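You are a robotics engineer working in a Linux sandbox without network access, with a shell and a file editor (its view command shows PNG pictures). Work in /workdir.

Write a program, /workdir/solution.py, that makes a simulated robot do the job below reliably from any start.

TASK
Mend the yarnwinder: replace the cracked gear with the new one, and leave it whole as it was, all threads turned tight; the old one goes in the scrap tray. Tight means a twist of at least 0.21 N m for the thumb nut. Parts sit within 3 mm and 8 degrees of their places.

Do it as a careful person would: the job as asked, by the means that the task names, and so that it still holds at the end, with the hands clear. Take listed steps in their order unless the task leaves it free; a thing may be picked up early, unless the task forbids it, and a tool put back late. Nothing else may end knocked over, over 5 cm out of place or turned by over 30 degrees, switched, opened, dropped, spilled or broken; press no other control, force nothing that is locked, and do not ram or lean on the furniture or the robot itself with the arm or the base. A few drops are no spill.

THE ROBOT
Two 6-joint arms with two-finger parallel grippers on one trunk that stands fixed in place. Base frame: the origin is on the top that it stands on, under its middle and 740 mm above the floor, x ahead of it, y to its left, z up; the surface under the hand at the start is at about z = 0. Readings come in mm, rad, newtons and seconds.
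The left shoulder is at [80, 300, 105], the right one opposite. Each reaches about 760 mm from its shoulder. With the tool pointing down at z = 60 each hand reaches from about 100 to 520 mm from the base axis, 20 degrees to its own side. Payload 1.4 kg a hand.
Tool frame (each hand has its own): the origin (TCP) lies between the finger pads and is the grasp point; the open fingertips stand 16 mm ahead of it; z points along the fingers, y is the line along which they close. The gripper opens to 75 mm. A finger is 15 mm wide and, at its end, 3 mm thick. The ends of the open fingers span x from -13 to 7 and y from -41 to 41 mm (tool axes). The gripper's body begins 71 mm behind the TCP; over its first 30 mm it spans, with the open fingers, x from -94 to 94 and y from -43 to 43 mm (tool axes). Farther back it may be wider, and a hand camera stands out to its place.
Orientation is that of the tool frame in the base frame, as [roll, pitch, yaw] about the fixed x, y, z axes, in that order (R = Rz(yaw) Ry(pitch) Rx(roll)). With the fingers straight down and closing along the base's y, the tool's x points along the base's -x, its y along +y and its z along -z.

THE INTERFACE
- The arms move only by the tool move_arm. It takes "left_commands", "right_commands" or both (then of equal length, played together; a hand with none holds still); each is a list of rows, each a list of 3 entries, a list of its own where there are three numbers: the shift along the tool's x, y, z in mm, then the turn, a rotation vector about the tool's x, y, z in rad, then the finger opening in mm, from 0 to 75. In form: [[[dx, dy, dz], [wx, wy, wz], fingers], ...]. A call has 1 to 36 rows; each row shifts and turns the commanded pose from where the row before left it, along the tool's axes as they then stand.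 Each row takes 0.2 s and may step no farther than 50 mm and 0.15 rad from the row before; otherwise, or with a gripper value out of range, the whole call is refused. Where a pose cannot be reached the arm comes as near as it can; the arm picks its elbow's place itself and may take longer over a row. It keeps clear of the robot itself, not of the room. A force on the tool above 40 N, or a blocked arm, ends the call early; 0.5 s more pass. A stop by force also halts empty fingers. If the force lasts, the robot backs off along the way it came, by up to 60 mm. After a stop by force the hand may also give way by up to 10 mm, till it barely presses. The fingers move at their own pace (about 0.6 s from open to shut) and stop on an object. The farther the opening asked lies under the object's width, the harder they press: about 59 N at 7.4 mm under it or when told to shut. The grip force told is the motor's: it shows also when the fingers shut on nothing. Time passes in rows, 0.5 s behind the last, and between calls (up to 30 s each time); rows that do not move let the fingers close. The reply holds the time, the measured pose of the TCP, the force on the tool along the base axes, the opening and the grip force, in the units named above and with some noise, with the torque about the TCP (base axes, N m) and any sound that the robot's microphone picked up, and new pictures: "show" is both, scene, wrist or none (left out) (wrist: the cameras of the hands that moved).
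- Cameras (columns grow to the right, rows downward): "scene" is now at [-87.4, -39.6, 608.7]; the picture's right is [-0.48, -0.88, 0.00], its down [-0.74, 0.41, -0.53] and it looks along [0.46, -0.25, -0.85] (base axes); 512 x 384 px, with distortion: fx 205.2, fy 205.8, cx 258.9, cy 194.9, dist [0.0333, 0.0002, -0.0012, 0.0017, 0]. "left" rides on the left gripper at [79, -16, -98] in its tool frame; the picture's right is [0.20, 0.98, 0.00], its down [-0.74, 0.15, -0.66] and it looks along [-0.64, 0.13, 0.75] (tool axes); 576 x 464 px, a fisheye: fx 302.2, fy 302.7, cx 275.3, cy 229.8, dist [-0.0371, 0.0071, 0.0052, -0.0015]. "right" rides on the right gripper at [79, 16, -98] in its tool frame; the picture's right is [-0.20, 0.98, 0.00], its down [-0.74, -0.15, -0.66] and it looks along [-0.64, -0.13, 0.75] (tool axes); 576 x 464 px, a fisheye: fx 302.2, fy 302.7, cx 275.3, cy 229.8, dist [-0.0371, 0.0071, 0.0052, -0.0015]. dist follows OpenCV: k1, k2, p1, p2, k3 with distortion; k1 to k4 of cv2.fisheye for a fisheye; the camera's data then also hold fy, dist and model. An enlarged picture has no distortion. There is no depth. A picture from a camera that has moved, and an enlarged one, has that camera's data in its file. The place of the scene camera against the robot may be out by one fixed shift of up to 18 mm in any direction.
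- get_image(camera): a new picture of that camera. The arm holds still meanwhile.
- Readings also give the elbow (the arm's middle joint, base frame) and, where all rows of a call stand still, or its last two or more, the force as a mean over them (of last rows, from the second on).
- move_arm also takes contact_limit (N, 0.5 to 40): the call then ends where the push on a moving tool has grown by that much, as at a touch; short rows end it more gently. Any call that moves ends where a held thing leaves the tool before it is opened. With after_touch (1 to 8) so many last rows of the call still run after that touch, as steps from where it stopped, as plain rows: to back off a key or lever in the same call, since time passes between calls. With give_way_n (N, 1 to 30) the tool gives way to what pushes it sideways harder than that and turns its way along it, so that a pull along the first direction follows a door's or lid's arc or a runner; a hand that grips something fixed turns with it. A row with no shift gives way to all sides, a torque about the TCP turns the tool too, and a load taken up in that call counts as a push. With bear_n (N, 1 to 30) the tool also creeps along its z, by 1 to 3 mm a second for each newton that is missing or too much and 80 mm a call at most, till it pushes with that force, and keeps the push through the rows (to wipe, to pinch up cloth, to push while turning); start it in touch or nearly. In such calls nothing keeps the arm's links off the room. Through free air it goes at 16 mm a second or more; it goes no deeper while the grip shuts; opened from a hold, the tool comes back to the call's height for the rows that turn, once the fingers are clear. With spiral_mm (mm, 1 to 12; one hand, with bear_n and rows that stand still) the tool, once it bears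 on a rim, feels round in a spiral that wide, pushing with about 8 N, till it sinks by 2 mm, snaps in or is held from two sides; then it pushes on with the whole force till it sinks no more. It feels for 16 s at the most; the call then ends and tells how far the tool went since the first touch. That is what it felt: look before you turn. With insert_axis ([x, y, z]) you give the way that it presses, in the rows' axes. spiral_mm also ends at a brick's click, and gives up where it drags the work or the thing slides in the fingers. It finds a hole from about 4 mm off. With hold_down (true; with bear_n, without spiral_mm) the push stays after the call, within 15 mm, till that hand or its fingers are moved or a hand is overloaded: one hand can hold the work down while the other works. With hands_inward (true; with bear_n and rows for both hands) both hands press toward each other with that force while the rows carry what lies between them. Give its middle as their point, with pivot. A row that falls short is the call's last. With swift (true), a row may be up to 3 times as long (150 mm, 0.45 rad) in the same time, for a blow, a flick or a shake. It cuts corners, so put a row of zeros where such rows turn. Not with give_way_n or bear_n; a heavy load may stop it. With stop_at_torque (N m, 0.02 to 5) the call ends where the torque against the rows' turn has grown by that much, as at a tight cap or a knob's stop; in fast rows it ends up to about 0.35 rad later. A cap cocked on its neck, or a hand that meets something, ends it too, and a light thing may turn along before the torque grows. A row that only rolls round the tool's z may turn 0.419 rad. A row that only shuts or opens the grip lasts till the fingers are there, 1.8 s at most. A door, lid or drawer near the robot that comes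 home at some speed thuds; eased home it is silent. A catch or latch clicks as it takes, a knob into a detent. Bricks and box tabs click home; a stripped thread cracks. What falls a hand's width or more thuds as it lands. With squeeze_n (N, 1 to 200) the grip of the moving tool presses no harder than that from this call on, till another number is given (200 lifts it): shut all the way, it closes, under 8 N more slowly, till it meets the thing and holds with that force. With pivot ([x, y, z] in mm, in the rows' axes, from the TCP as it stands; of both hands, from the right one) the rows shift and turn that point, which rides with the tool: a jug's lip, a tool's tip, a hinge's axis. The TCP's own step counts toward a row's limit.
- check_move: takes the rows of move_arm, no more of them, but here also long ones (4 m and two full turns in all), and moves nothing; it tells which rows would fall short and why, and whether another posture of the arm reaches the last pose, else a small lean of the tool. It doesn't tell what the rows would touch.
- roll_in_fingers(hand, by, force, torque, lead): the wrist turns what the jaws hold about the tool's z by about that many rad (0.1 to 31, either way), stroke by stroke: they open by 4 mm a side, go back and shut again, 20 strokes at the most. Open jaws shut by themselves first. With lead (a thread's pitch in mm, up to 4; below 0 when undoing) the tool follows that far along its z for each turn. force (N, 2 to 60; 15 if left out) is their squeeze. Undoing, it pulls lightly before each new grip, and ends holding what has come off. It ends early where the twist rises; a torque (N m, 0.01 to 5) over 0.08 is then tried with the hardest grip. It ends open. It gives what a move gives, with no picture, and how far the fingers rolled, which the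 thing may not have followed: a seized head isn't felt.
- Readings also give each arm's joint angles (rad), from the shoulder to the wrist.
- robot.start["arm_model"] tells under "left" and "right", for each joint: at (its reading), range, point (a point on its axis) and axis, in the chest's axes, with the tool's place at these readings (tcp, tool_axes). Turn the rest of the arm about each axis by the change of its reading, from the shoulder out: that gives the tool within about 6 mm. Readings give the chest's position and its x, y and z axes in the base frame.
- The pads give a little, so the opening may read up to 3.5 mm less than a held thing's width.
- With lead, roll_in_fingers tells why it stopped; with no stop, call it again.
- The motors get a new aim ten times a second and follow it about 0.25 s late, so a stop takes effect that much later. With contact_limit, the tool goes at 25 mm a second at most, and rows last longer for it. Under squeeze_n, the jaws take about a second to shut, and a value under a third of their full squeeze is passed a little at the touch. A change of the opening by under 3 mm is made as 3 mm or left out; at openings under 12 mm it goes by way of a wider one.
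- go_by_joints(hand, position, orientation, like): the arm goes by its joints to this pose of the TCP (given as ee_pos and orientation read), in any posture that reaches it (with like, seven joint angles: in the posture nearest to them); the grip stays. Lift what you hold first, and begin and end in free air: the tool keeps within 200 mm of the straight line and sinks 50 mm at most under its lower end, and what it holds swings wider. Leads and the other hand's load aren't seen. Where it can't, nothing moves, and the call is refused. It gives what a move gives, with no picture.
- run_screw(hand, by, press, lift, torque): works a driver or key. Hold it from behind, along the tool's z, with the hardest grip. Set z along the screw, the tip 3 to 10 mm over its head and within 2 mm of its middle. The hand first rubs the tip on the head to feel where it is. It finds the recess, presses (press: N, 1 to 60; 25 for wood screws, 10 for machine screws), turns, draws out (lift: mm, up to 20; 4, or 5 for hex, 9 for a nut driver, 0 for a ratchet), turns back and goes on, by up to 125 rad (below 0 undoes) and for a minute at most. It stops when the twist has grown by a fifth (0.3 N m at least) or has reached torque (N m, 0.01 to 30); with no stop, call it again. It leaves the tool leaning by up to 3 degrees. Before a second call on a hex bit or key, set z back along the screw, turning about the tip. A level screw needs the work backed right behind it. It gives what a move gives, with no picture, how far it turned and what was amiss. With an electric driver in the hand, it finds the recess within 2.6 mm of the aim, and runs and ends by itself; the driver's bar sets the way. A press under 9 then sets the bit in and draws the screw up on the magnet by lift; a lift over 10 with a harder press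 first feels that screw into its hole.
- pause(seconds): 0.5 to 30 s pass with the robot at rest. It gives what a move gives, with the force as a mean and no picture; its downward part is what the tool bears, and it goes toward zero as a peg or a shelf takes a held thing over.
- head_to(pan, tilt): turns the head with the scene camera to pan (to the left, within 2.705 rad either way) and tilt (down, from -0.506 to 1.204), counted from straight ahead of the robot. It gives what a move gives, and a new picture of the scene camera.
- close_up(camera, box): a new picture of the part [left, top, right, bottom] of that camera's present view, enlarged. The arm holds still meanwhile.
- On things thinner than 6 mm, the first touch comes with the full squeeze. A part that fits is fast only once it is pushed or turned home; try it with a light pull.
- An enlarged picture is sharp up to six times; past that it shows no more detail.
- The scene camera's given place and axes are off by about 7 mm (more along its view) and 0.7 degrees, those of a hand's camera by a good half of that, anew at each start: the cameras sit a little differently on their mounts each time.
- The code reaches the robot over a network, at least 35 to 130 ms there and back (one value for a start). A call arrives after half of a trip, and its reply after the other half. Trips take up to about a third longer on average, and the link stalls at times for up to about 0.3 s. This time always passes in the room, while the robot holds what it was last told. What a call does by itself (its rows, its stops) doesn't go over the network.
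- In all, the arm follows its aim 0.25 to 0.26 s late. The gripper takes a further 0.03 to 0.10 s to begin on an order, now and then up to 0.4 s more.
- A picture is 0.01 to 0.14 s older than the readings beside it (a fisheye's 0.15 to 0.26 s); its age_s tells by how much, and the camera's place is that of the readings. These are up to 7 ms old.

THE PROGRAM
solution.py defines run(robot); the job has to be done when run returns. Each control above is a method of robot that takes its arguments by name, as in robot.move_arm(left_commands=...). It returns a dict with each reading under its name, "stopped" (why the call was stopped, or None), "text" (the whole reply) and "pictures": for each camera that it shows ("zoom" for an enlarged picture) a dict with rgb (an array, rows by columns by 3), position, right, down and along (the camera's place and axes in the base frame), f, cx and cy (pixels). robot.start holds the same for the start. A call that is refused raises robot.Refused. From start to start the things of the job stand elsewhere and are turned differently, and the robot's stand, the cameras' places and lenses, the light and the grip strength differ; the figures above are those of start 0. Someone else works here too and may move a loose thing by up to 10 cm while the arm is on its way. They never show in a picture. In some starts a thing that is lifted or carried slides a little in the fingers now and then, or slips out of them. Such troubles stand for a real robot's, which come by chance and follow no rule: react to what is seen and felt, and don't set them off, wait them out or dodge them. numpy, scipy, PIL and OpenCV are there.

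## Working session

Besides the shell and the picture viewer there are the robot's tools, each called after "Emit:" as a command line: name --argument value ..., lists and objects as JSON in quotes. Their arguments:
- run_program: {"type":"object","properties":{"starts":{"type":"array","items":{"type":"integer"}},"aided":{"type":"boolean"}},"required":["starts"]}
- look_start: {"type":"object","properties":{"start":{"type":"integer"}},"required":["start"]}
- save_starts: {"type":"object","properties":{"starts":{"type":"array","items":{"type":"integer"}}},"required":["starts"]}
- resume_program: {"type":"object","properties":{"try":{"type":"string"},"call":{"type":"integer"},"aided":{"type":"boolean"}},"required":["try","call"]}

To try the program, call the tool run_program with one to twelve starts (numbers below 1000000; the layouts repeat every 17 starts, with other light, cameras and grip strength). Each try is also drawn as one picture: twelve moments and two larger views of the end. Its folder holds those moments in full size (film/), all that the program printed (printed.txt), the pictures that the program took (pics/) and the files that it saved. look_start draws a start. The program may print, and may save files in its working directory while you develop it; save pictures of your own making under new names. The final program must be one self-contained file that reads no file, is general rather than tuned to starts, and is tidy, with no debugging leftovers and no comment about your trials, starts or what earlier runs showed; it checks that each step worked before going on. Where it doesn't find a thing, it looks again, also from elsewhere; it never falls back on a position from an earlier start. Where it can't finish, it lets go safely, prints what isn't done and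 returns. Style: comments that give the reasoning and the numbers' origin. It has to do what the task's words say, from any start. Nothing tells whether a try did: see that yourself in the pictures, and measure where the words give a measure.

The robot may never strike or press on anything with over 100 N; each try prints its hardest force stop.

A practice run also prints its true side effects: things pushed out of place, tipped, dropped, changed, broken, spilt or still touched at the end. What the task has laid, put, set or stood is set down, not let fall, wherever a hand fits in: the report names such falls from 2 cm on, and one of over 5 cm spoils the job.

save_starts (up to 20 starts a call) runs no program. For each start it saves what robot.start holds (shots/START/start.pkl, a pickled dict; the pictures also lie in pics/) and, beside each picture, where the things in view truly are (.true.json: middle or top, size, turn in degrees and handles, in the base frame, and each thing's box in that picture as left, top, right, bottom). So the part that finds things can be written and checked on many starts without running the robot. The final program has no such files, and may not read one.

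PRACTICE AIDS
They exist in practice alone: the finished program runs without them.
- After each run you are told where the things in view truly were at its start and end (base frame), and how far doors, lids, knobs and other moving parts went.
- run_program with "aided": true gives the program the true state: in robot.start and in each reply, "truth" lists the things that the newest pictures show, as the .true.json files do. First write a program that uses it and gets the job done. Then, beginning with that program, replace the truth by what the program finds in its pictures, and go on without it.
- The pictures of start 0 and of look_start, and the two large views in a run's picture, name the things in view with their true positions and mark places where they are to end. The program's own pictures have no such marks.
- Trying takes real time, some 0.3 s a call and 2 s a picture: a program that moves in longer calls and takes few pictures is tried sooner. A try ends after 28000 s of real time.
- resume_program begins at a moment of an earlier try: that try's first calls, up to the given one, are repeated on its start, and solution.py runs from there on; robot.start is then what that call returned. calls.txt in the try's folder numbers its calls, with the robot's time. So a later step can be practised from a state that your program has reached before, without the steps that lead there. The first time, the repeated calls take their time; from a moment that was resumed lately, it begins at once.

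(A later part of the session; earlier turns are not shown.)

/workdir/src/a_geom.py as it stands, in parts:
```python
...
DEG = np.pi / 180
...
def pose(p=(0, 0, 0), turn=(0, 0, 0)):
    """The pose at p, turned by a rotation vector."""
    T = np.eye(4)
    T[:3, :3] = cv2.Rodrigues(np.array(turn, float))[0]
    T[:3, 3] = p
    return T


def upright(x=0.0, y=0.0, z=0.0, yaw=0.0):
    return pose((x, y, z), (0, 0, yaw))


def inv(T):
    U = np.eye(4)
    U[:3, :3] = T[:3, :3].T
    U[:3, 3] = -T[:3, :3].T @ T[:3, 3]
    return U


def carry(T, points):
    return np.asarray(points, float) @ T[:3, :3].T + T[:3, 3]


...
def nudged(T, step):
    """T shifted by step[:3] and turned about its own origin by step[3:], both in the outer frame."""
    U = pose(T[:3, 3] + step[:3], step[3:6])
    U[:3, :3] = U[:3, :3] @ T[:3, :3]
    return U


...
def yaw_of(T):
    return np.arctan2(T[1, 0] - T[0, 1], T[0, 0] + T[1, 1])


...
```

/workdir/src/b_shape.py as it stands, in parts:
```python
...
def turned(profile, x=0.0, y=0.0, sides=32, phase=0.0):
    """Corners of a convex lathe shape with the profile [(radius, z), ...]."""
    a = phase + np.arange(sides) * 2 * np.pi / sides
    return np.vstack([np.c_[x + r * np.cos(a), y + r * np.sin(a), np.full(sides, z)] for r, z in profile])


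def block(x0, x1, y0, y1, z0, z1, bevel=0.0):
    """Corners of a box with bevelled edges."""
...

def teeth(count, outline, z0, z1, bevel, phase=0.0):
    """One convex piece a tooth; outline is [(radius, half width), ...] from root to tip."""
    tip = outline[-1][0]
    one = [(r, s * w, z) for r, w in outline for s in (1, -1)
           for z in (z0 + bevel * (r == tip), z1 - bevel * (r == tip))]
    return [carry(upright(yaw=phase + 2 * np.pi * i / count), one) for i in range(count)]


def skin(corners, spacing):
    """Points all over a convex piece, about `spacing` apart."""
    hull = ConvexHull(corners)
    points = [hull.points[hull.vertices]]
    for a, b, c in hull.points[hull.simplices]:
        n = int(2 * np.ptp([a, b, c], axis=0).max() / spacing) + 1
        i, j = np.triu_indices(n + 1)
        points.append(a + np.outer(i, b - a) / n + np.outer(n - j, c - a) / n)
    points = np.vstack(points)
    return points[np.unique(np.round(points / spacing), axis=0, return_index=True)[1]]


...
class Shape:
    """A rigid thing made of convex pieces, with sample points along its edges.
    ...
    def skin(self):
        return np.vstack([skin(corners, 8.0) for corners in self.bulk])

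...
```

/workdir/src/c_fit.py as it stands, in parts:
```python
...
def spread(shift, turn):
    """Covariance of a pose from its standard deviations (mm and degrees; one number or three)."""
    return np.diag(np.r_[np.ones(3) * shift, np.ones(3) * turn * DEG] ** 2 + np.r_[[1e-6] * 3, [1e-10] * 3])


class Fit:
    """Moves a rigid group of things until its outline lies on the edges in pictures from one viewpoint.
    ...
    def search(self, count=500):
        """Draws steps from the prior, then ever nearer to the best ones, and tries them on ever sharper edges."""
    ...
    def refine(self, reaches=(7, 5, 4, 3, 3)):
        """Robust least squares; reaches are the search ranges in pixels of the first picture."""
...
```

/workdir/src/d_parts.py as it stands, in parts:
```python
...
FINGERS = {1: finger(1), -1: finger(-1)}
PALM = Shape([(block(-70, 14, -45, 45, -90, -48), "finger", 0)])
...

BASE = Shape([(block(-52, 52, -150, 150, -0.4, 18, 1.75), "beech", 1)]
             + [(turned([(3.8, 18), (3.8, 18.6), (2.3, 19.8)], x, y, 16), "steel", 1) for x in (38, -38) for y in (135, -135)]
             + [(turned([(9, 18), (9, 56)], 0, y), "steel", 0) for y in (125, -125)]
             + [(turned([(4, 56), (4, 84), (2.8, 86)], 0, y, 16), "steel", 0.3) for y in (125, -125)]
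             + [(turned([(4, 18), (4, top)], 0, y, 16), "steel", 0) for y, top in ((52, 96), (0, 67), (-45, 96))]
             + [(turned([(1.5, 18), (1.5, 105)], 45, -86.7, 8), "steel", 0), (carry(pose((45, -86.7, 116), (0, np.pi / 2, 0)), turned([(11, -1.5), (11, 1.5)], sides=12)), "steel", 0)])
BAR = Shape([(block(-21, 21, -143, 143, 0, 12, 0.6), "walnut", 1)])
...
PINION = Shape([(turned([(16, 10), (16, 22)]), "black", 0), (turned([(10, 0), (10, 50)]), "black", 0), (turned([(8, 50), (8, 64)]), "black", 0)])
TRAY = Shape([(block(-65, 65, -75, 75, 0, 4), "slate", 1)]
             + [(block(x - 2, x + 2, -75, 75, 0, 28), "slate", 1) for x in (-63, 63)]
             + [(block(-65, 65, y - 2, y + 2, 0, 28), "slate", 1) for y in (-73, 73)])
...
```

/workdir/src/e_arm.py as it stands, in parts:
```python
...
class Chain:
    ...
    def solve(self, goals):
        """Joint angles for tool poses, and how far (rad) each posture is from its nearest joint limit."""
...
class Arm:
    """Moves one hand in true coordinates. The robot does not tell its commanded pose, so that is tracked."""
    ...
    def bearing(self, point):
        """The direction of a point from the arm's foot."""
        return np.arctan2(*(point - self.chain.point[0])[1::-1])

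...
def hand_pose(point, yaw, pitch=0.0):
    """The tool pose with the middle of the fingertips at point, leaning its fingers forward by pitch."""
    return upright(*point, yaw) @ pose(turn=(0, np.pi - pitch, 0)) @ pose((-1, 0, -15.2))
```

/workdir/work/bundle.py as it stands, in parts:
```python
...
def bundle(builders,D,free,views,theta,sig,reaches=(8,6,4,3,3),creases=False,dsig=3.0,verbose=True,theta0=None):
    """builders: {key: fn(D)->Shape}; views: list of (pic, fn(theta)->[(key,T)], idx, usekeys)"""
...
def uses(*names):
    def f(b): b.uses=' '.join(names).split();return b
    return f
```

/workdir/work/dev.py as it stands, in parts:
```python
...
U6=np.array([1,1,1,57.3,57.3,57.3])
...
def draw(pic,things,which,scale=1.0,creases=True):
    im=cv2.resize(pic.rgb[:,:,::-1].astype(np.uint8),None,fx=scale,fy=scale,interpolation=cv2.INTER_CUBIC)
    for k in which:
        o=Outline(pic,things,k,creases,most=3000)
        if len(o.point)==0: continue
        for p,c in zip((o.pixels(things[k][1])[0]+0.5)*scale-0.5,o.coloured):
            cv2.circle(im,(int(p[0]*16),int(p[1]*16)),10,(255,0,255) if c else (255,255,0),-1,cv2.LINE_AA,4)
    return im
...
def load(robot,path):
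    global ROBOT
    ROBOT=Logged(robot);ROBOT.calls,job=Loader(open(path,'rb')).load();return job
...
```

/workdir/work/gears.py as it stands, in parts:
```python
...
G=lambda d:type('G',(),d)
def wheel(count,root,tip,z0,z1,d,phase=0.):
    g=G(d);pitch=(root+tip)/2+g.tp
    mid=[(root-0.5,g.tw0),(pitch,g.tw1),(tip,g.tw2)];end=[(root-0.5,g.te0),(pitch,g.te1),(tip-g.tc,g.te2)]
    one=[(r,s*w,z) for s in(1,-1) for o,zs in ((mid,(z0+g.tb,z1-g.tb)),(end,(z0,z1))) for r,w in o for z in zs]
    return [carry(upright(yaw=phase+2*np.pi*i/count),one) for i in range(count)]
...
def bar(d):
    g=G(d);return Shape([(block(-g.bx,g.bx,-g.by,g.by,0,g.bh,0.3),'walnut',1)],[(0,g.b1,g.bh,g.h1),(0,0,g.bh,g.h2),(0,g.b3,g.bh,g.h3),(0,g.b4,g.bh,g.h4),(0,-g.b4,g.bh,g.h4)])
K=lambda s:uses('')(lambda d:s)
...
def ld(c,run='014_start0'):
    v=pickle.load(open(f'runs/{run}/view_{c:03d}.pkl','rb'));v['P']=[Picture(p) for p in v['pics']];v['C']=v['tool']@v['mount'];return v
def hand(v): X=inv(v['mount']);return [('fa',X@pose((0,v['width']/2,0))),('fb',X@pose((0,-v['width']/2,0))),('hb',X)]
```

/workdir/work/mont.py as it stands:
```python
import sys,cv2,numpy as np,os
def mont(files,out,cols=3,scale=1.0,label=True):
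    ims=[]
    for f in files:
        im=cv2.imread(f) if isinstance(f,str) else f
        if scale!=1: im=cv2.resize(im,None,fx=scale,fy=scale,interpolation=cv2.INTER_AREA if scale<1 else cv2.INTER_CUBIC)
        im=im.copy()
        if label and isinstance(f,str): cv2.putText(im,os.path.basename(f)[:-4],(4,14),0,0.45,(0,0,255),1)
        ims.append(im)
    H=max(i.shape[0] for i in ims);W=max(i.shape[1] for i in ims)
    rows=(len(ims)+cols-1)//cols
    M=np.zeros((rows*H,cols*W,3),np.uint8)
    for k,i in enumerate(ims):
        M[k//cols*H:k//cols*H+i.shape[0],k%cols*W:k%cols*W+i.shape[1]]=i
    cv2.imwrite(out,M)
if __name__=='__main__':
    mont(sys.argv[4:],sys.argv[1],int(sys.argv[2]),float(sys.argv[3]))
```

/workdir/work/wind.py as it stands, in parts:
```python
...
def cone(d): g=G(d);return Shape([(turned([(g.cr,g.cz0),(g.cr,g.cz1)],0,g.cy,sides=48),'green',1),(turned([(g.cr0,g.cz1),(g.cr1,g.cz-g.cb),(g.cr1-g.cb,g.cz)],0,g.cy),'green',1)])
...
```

View /workdir/work/a.png

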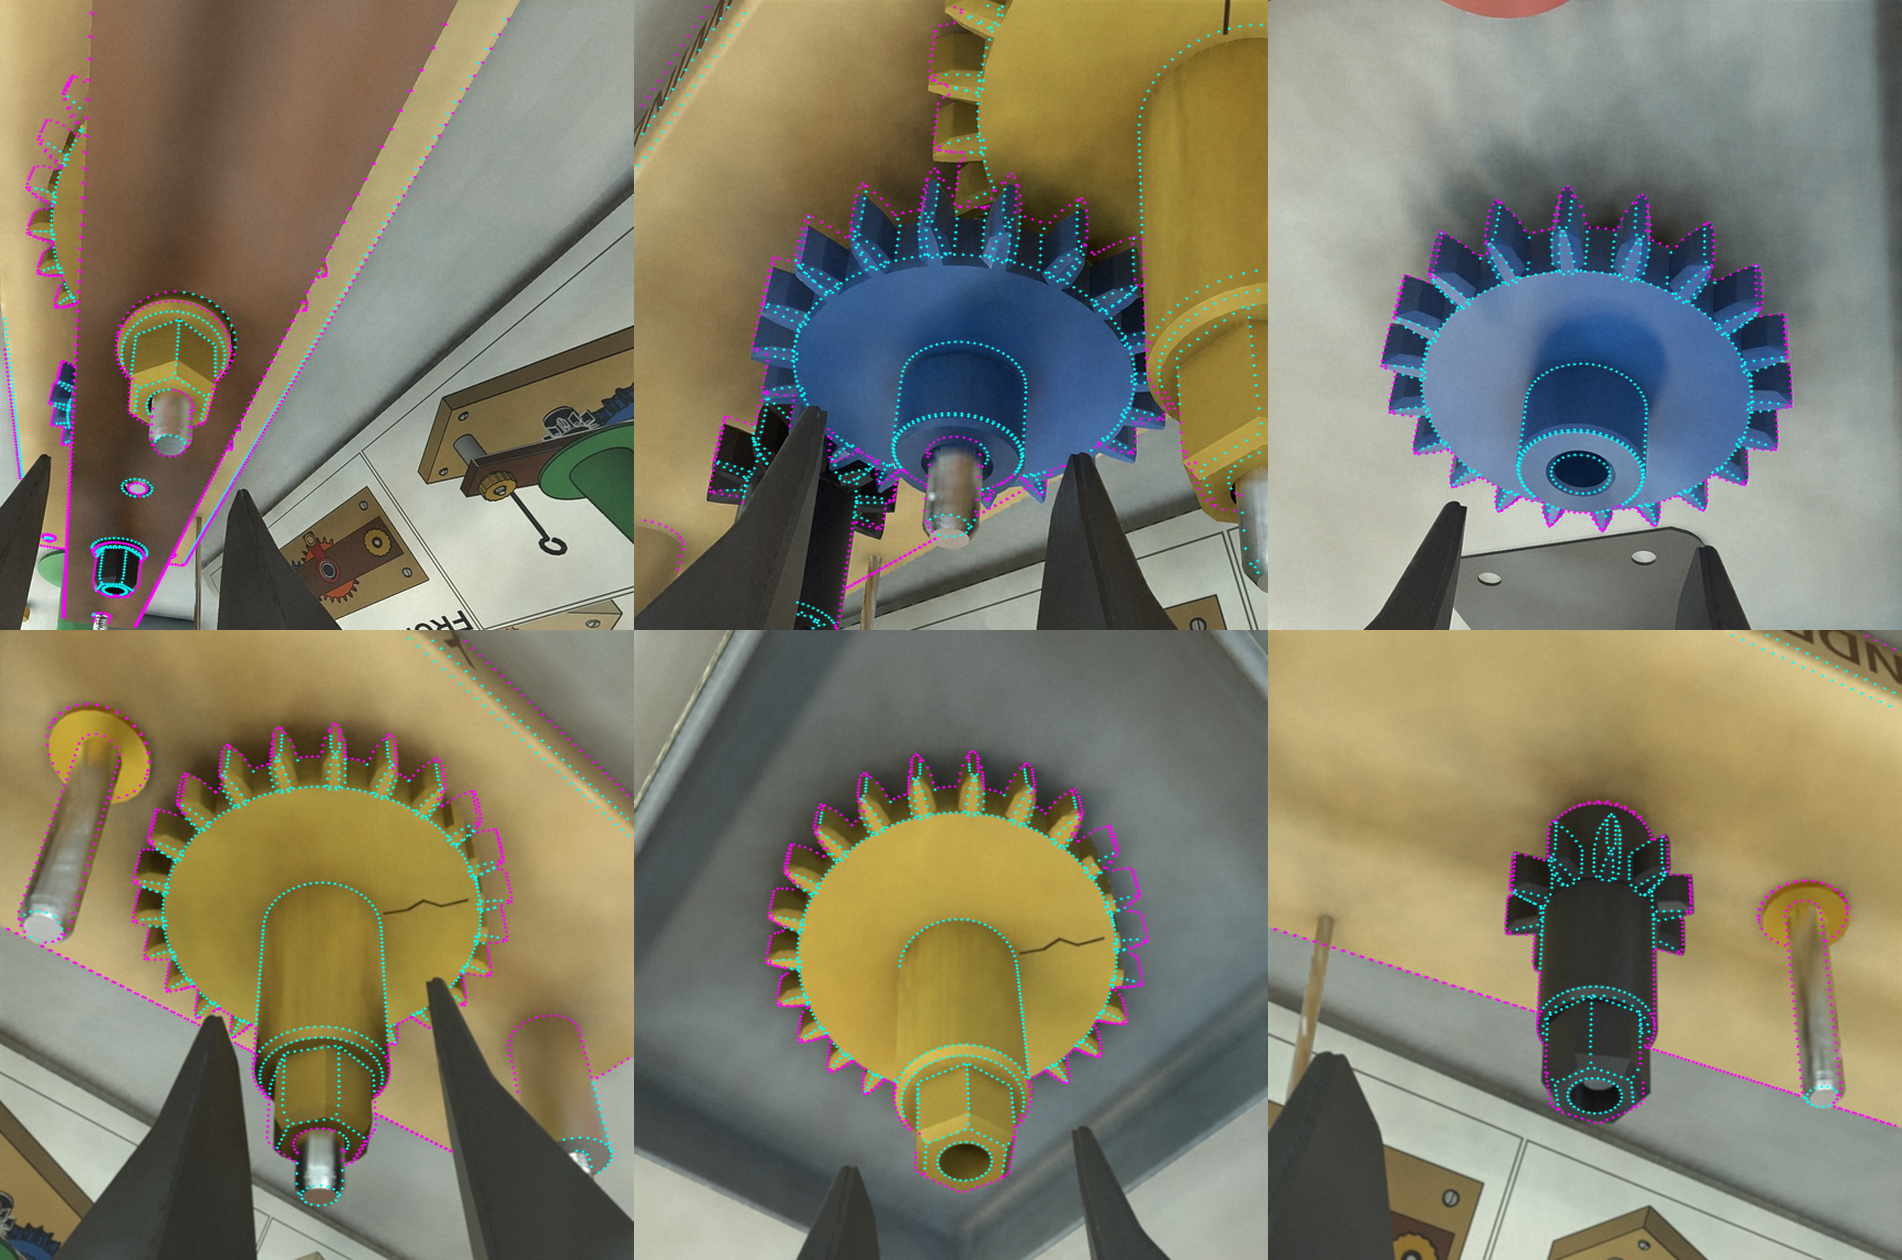

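```bash
cd /workdir && cat > work/gears4.py <<'E'
from gears import *
D=dict(nr=15,nv=14,nh=15,nb=.6,nw=.5,nbore=5.2,tx=65,ty=75,th=28,tw=3.5,tr=8,tf=4)
@uses('nr nv nh nb nw nbore')
def nut(d):
    g=G(d);a=np.pi/16
    crest=[(r,s*w,z) for s in(1,-1) for (dr,z) in((g.nb,0),(0,g.nb),(0,g.nh-g.nb),(g.nb,g.nh)) for r,w in((g.nr-dr,g.nw),((g.nv-dr)*np.cos(a),(g.nv-dr)*np.sin(a)),(4,0.7))]
    return Shape([(carry(upright(yaw=2*a*i),crest),'brass',1) for i in range(16)],[(0,0,g.nh,g.nbore)],spacing=1.0)
sh=nut(D);ims=[]
for run,c,name in [('014_start0',72,'left nut'),('014_start0',109,'left nut'),('014_start0',117,'left nut'),('014_start0',200,'right nut'),('014_start5',120,'left nut'),('014_start3',116,'left nut')]:
    v=ld(c,run);Ci=inv(v['C']);T=v['poses'][name];X=inv(v['mount']);oth=[(FINGERS[s],X@pose((0,s*v['width']/2,0))) for s in(1,-1)]
    if c==72: oth+=[(BAR,Ci@v['poses']['bridge bar']),(BASE,Ci@v['poses']['winder'])]
    f=Fit(v['P'],[(sh,Ci@T)],oth,Ci@pose(T[:3,3]),spread(3,(1,1,8))).search().refine();T2=nudged(T,f.step);print(run,c,'q%.2f'%f.quality,T2[:3,3],f.step*U6)
    ims.append(draw(v['P'][1],[(sh,Ci@T2)]+oth,1.1,True,[0]))
mont(ims,'work/a.png',3)
v=ld(265);Ci=inv(v['C']);v2=ld(259);v3=ld(269);Tb=upright(165.04,-166.39,-1.1);b=bar({**__import__('gears').D,'bh':11.3})
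mont([draw(v['P'][0],[(TRAY,Ci@v['poses']['tray'])],1.5),draw(v3['P'][0],[(b,inv(v3['C'])@Tb),(TRAY,inv(v3['C'])@v['poses']['tray'])],1.5)],'work/b.png',2)
E
python3 work/gears4.py
```

```text
014_start0 72 q0.88 [271.22  -6.61  63.67] [ 0.98 -1.82 -3.17  0.51 -0.12  0.23]
014_start0 109 q0.84 [275.64   2.3   89.07] [ 4.8   8.41 -8.61 -0.54  0.7   6.56]
014_start0 117 q0.73 [263.87 131.3   -9.47] [ 5.01 -2.34 -7.94  0.27  1.34 -9.64]
014_start0 200 q0.64 [ 201.6  -453.03   -9.08] [ 5.51 -4.86 -6.55  1.45  1.59  1.39]
014_start5 120 q0.75 [330.15 264.   -10.09] [ 7.34 -1.03 -9.42 -0.08  1.31 -1.29]
014_start3 116 q0.75 [205.83  16.12 -10.97] [ 3.03  4.38 -6.67 -0.54  0.69  9.38]
```

View /workdir/work/a.png

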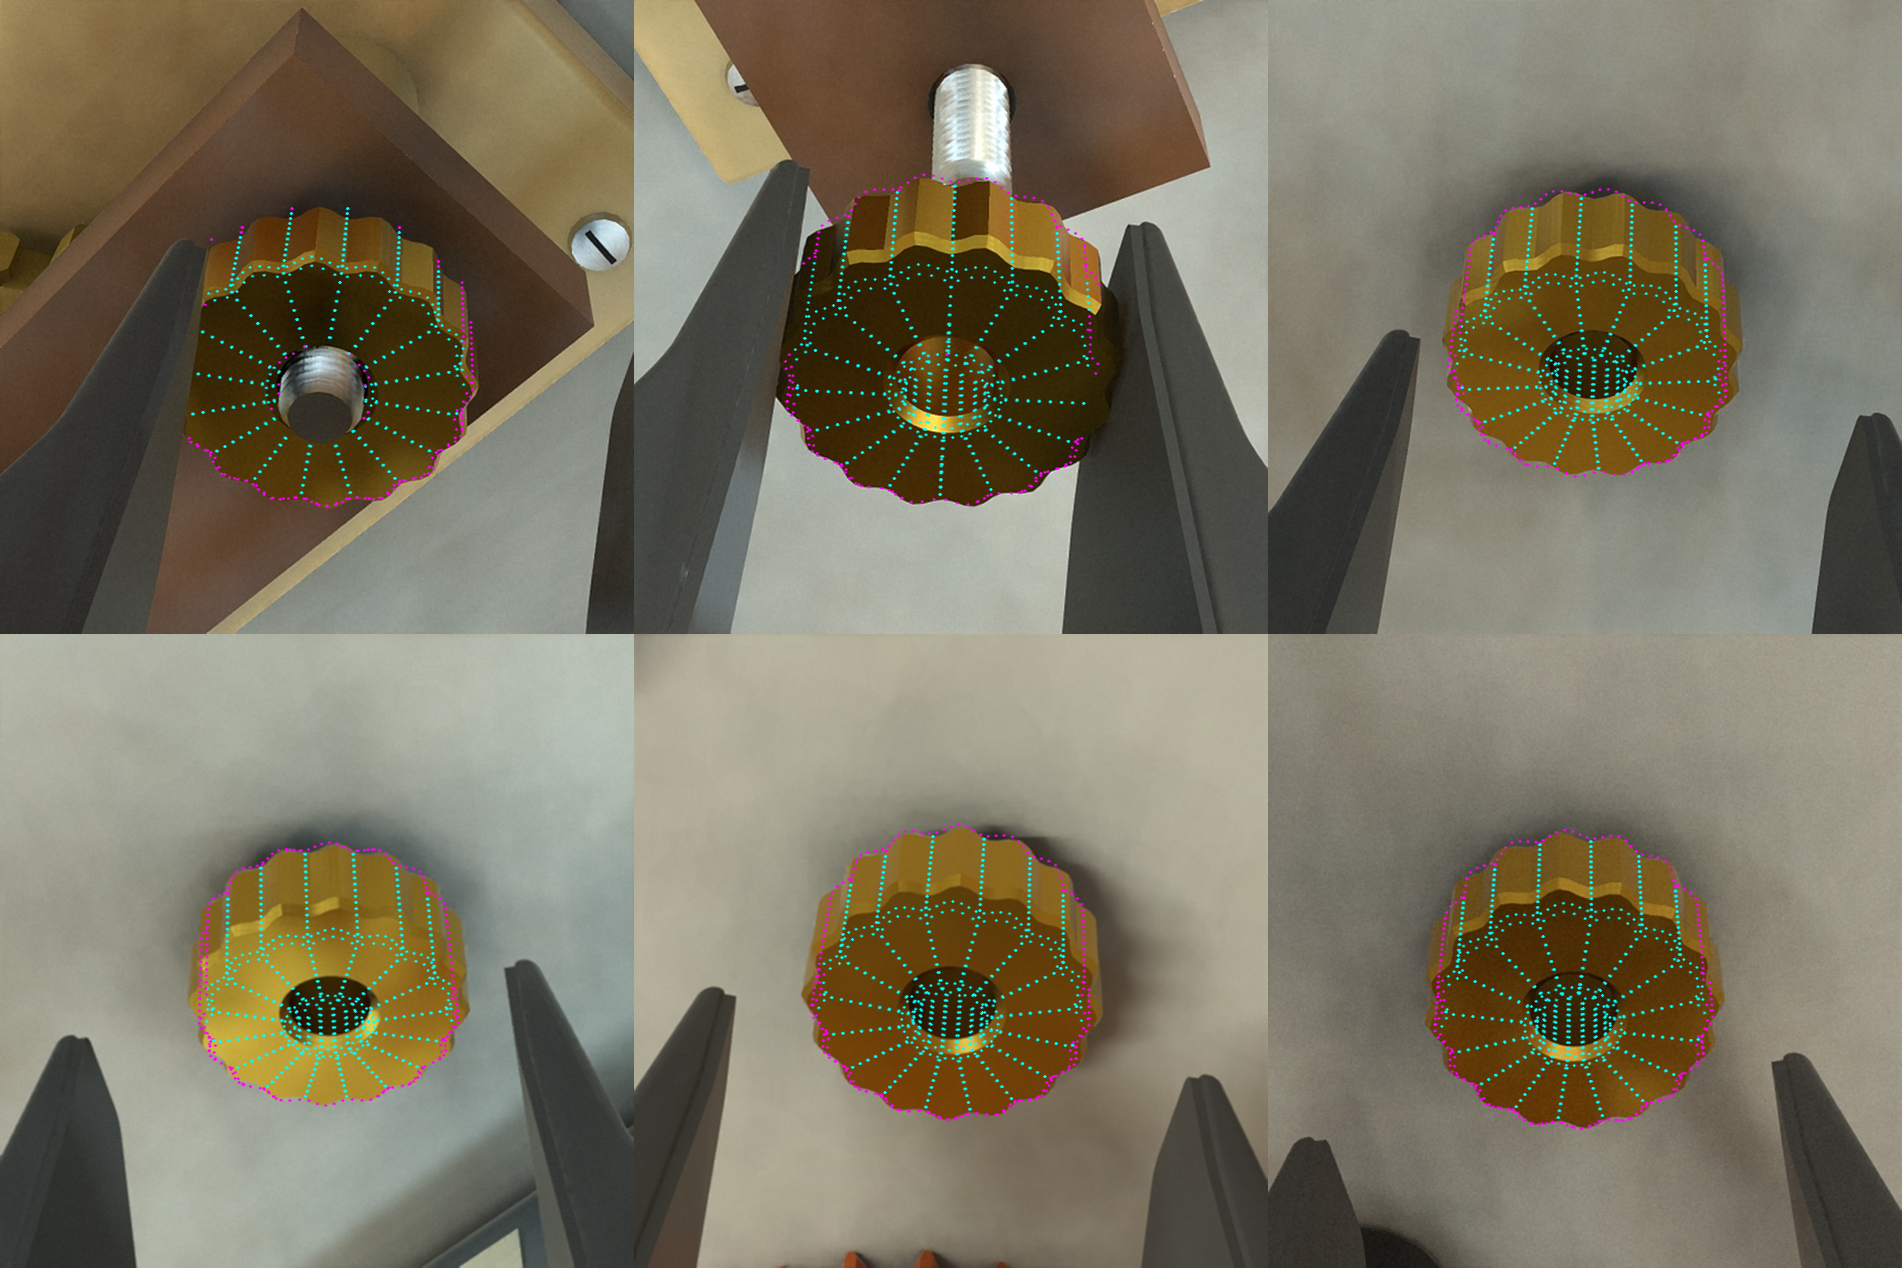

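View /workdir/work/b.png

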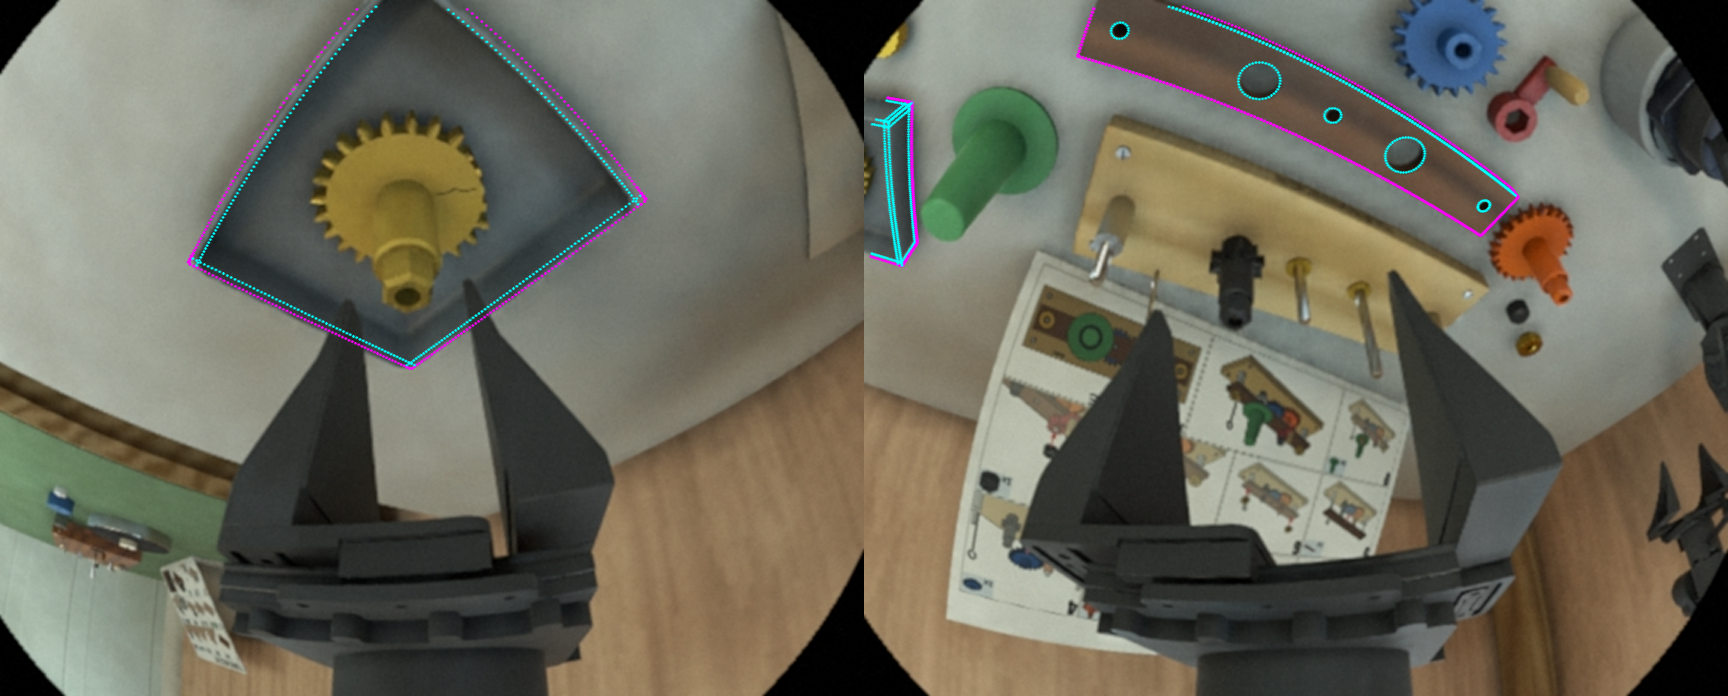

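```bash
cd /workdir && cat > work/gears5.py <<'E'
from gears import *
D=dict(nr=15,nv=14,nh=15,n0=4.5,nb=.6,nw=.5,nbore=5.2)
@uses('nr nv nh nb nw nbore n0')
def nut(d):
    g=G(d);a=np.pi/16
    crest=[(r,s*w,z) for s in(1,-1) for (dr,z) in((g.nb,g.n0),(0,g.n0+g.nb),(0,g.nh-g.nb),(g.nb,g.nh)) for r,w in((g.nr-dr,g.nw),((g.nv-dr)*np.cos(a),(g.nv-dr)*np.sin(a)))]
    return Shape([(carry(upright(yaw=2*a*i),crest),'brass',1) for i in range(16)]+[(turned([(13.6,g.n0),(13.6,g.nh)]),'brass',0)],[(0,0,g.nh,g.nbore)],spacing=1.0)
B=dict(nut=nut,fa=K(FINGERS[1]),fb=K(FINGERS[-1]),hb=K(PALM),bar=K(BAR),base=K(BASE));sh=nut(D);V=[];sig=[];info=[]
for run,c,name in [('014_start0',72,'left nut'),('014_start0',123,'right nut'),('014_start3',121,'right nut'),('014_start5',126,'right nut'),('014_start0',109,'left nut'),('014_start0',117,'left nut'),('014_start0',200,'right nut'),('014_start5',120,'left nut'),('014_start3',116,'left nut')]:
    v=ld(c,run);Ci=inv(v['C']);T=v['poses'][name];oth=hand(v);seated=len(V)<4
    if seated: T=v['poses']['winder']@upright(0,125 if 'left' in name else -125,67);oth+=[('bar',Ci@v['poses']['bridge bar']),('base',Ci@v['poses']['winder'])]
    elif T[2,3]<10: T=upright(*T[:2,3],0,yaw_of(T))
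    f=Fit(v['P'],[(sh,Ci@T)],[(B[k](D),X) for k,X in oth],Ci@pose(T[:3,3]),spread((.6,.6,.2) if seated else 3,(.3,.3,8))).search().refine();T2=nudged(T,f.step);print(run,c,'q%.2f'%f.quality,T2[:3,3],f.step*U6)
    k=len(V);V.append((v['P'][1],(lambda th,k=k,Ci=Ci,T2=T2,oth=oth:[('nut',Ci@nudged(T2,th[6*k:6*k+6]))]+oth),list(range(6*k,6*k+6)),('nut',)));sig+=([.5,.5,.3] if seated else [3,3,3])+[.5*DEG,.5*DEG,5*DEG];info.append(T2)
Dn,th=bundle(B,D,'nr nv n0 nw nbore'.split(),V,np.zeros(len(sig)),sig,reaches=(7,5,4,3,3),creases=False,dsig=2)
for k,T in enumerate(info): print(nudged(T,th[6*k:6*k+6])[:3,3])
s={k:b(Dn) for k,b in B.items()}
mont([draw(v[0],[(s[k],T) for k,T in v[1](th)],1.0,False,[0]) for v in [V[i] for i in (0,1,4,5,6,7)]],'work/a.png',3)
E
python3 work/gears5.py
```

```text
014_start0 72 q0.78 [269.56  -4.73  66.83] [-0.44  0.27 -0.17  0.09  0.01  0.8 ]
014_start0 123 q0.85 [ 270.08 -255.09   66.63] [ 0.08 -0.09 -0.37  0.21  0.12  0.23]
014_start3 121 q0.85 [ 320.23 -304.83   66.71] [ 0.23  0.17 -0.29  0.05  0.12  0.71]
014_start5 126 q0.74 [ 320.15 -105.09   66.71] [ 0.15 -0.09 -0.29 -0.12 -0.03 -0.62]
014_start0 109 q0.97 [272.93  -3.19  94.77] [ 2.09  2.92 -2.91  0.02  0.01  6.98]
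014_start0 117 q0.97 [258.44 134.33  -3.63] [-0.42  0.69 -3.63  0.02  0.01  8.43]
014_start0 200 q0.94 [ 196.59 -447.19   -2.51] [ 0.5   0.98 -2.51  0.04 -0.02 -0.38]
014_start5 120 q0.97 [324.43 264.21  -4.09] [ 1.63 -0.83 -4.09  0.05 -0.   -2.7 ]
014_start3 116 q0.97 [202.21  11.73  -4.84] [ -0.59  -0.01  -4.84   0.01  -0.01 -10.83]
inliers [0.64 0.67 0.72 0.6  0.53 0.66 0.82 0.69 0.73]
nr=14.88(0.03), nv=13.81(0.04), n0=4.99(0.09), nw=0.38(0.07), nbore=5.20(2.00)
[269.82  -4.84  66.78]
[ 270.06 -255.01   66.56]
[ 320.21 -304.76   66.72]
[ 320.12 -105.08   66.65]
[272.02  -4.97  97.2 ]
[256.72 135.31  -1.26]
[ 195.07 -445.27   -0.02]
[322.48 264.34  -1.52]
[200.96  10.34  -2.28]
```

View /workdir/work/a.png

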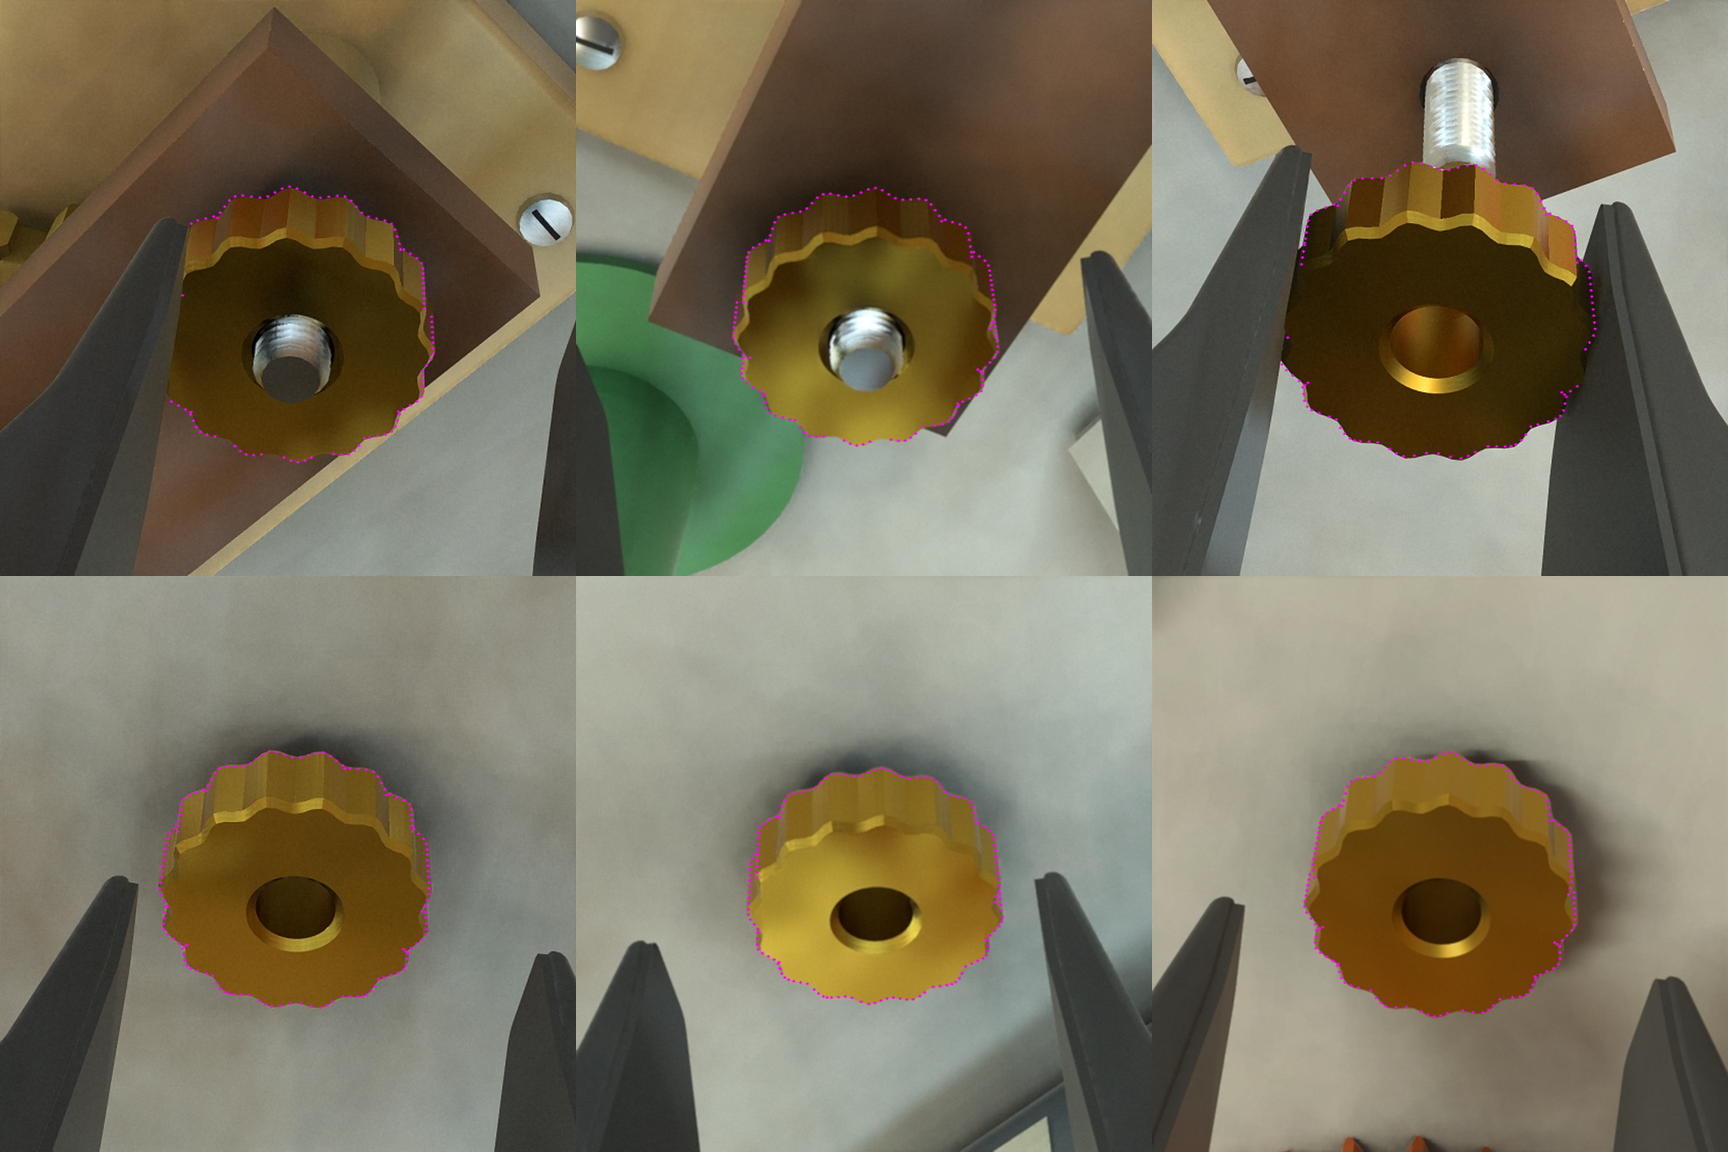

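```bash
cd /workdir && python3 - <<'E'
p='src/b_shape.py';s=open(p).read()
a=s.index('def teeth(');b=s.index('def skin(')
s=s[:a]+'''def teeth(count, sections, phase=0.0):
    """One convex piece a tooth, from its corners (radius, half width, z)."""
    one = [(r, side * w, z) for r, w, z in sections for side in (1, -1)]
    return [carry(upright(yaw=phase + 2 * np.pi * i / count), one) for i in range(count)]


'''+s[b:]
open(p,'w').write(s)
p='src/d_parts.py';s=open(p).read()
a=s.index('BASE = Shape');b=s.index('TRAY = Shape')
s=s[:a]+'''def wheel(material, count, root, z, phase=0.0):
    """A gear wheel of module 3, 10 mm thick from z up. Its teeth are pointed at both ends."""
    full, end = [(-0.5, 2.2), (3.4, 1.9), (6.2, 0.75)], [(-0.5, 1.2), (3.4, 0.8), (6.1, 0.15)]
    sections = [(root + r, w, z + h) for outline, heights in ((full, (1.4, 8.6)), (end, (0, 10)))
                for r, w in outline for h in heights]
    return [(piece, material, 1) for piece in [turned([(root, z), (root, z + 10)], sides=48)] + teeth(count, sections, phase)]


def shaft(material, radius, z):
    """A round hub from z up, and on it the hexagon of 16 mm that drives the crank or the cone."""
    return [(turned([(radius, z), (radius, 48.7), (radius - 1.2, 50)]), material, 1),
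            (turned([(9.24, 50), (9.24, 62), (7.5, 64)], sides=6, phase=30 * DEG), material, 0.5)]


def big_gear(material):
    return Shape(wheel(material, 24, 32.3, 0) + shaft(material, 12, 10),
                 bulk=[turned([(38.5, 0), (38.5, 10)]), turned([(12, 10), (12, 50)]), turned([(9.3, 50), (9.3, 64)])])


# Each part stands on its foot at z = 0. In the winder's frame the bar runs along y and the crank points along -x.
STUD_Y, GEAR_Y, PINION_Y = 125.0, 52.0, -45.4
PLATE = block(-52, 52, -150, 150, -0.4, 18, 1.75)
PINS = ([turned([(9, 18), (9, 56)], 0, y) for y in (STUD_Y, -STUD_Y)]
        + [turned([(3.9, foot), (3.9, top - 1.6), (2.9, top)], 0, y, 16)
           for y, foot, top in ((STUD_Y, 56, 86), (-STUD_Y, 56, 86), (GEAR_Y, 18, 94), (0, 18, 67.3))])
YARN_GUIDE = [turned([(1.5, 18), (1.5, 105)], 45, -86.7, 8),
              carry(pose((45, -86.7, 116), (0, 90 * DEG, 0)), turned([(11, -1.5), (11, 1.5)], sides=12))]
BASE = Shape([(PLATE, "beech", 1)]
             + [(turned([(3.8, 18), (3.8, 18.6), (2.3, 19.8)], x, y, 16), "steel", 1) for x in (38, -38) for y in (135, -135)]
             + [(turned([(9.1, 18), (9.1, 18.5)], 0, y), "brass", 0) for y in (GEAR_Y, 0)]
             + [(piece, "steel", 0.3) for piece in PINS] + [(piece, "steel", 0) for piece in YARN_GUIDE],
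             bulk=[PLATE] + PINS + YARN_GUIDE)
BAR = Shape([(block(-21, 21, -143, 143, 0, 11, 0.4), "walnut", 1)],
            [(0, y, 11, r) for y, r in ((STUD_Y, 4.7), (GEAR_Y, 12.8), (0, 4.7), (PINION_Y, 11), (-STUD_Y, 4.7))])
FLUTE = [(r - bevel, w, z) for r, w in ((14.8, 0.4), (13.5, 2.7)) for bevel, z in ((0.6, 5), (0, 5.6), (0, 14.4), (0.6, 15))]
NUT = Shape([(piece, "brass", 1) for piece in teeth(16, FLUTE)]
            + [(turned([(13.5, 5), (13.5, 15)]), "brass", 0), (turned([(9, 0), (9, 5)]), "brass", 0)],
            bulk=[turned([(9, 0), (9, 5)]), turned([(14.8, 5), (14.8, 15)])], spacing=1.2)
CONE = Shape([(turned([(40, 0), (40, 3.4)], sides=48), "green", 1), (turned([(20.5, 3.4), (14.5, 82.3), (12.5, 84.3)]), "green", 1)])
CAP = Shape([(turned([(10.9, 0), (10.9, 11.8), (8.4, 14.6)]), "black", 1)], spacing=1.2)
CRANK = Shape([(turned([(15, 0), (15, 14)]), "red", 1), (block(-47.6, 0, -7.6, 7.6, 0, 7, 0.6), "red", 1),
               (turned([(7.9, 7), (7.9, 37.5), (5, 42.4)], -40.3, 0, 24), "knob", 1)])
OLD_GEAR, NEW_GEAR = big_gear("ochre"), big_gear("orange")
DOUBLE = Shape(wheel("blue", 20, 26.2, 12) + [(turned([(9.8, 22), (9.8, 35)]), "blue", 1), (turned([(15, 0), (15, 12)]), "blue", 0)],
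               bulk=[turned([(17.4, 0), (17.4, 12)]), turned([(32.4, 12), (32.4, 22)]), turned([(9.8, 22), (9.8, 35)])])
PINION = Shape(wheel("black", 10, 11, 12, 18 * DEG) + shaft("black", 10.1, 0),
               bulk=[turned([(17.3, 12), (17.3, 22)]), turned([(10.1, 0), (10.1, 64)])])
'''+s[b:]
open(p,'w').write(s)
E
cat > work/t8.py <<'E'
from vis import *
import time
class R: Refused=Exception
r=R();r.start=pickle.load(open('shots/0/start.pkl','rb'))
arm=Arm(r,'right');print(arm.chain.range.T/DEG)
for lean in (0,8,11,14,18):
    yaws=np.arange(-110,111,10)*DEG;p=np.array([270,-255,72.]);b=arm.bearing(p)
    q,room=arm.chain.solve([hand_pose(p,b+y,lean*DEG) for y in yaws]);print(lean,np.ptp(q,axis=0)/DEG,room.min())
E
python3 work/t8.py
```

```text
[[-148.  -88.    2.  -88.    2. -118.]
 [ 173.  118.  175.   88.  178.  118.]]
0 [ 24.14  12.55  10.65   1.9    0.   196.08] 0.33653745874156926
8 [ 10.24   2.76   2.03  10.82  15.94 210.36] 0.2237689978247095
11 [  5.05   1.33   1.3   14.34  21.98 215.8 ] 0.17630433865691253
14 [  0.17   5.61   4.67  17.95  28.   221.28] 0.12841762684885638
18 [  7.12  11.64   9.22  22.9   35.93 228.67] 0.06392633911382228
```

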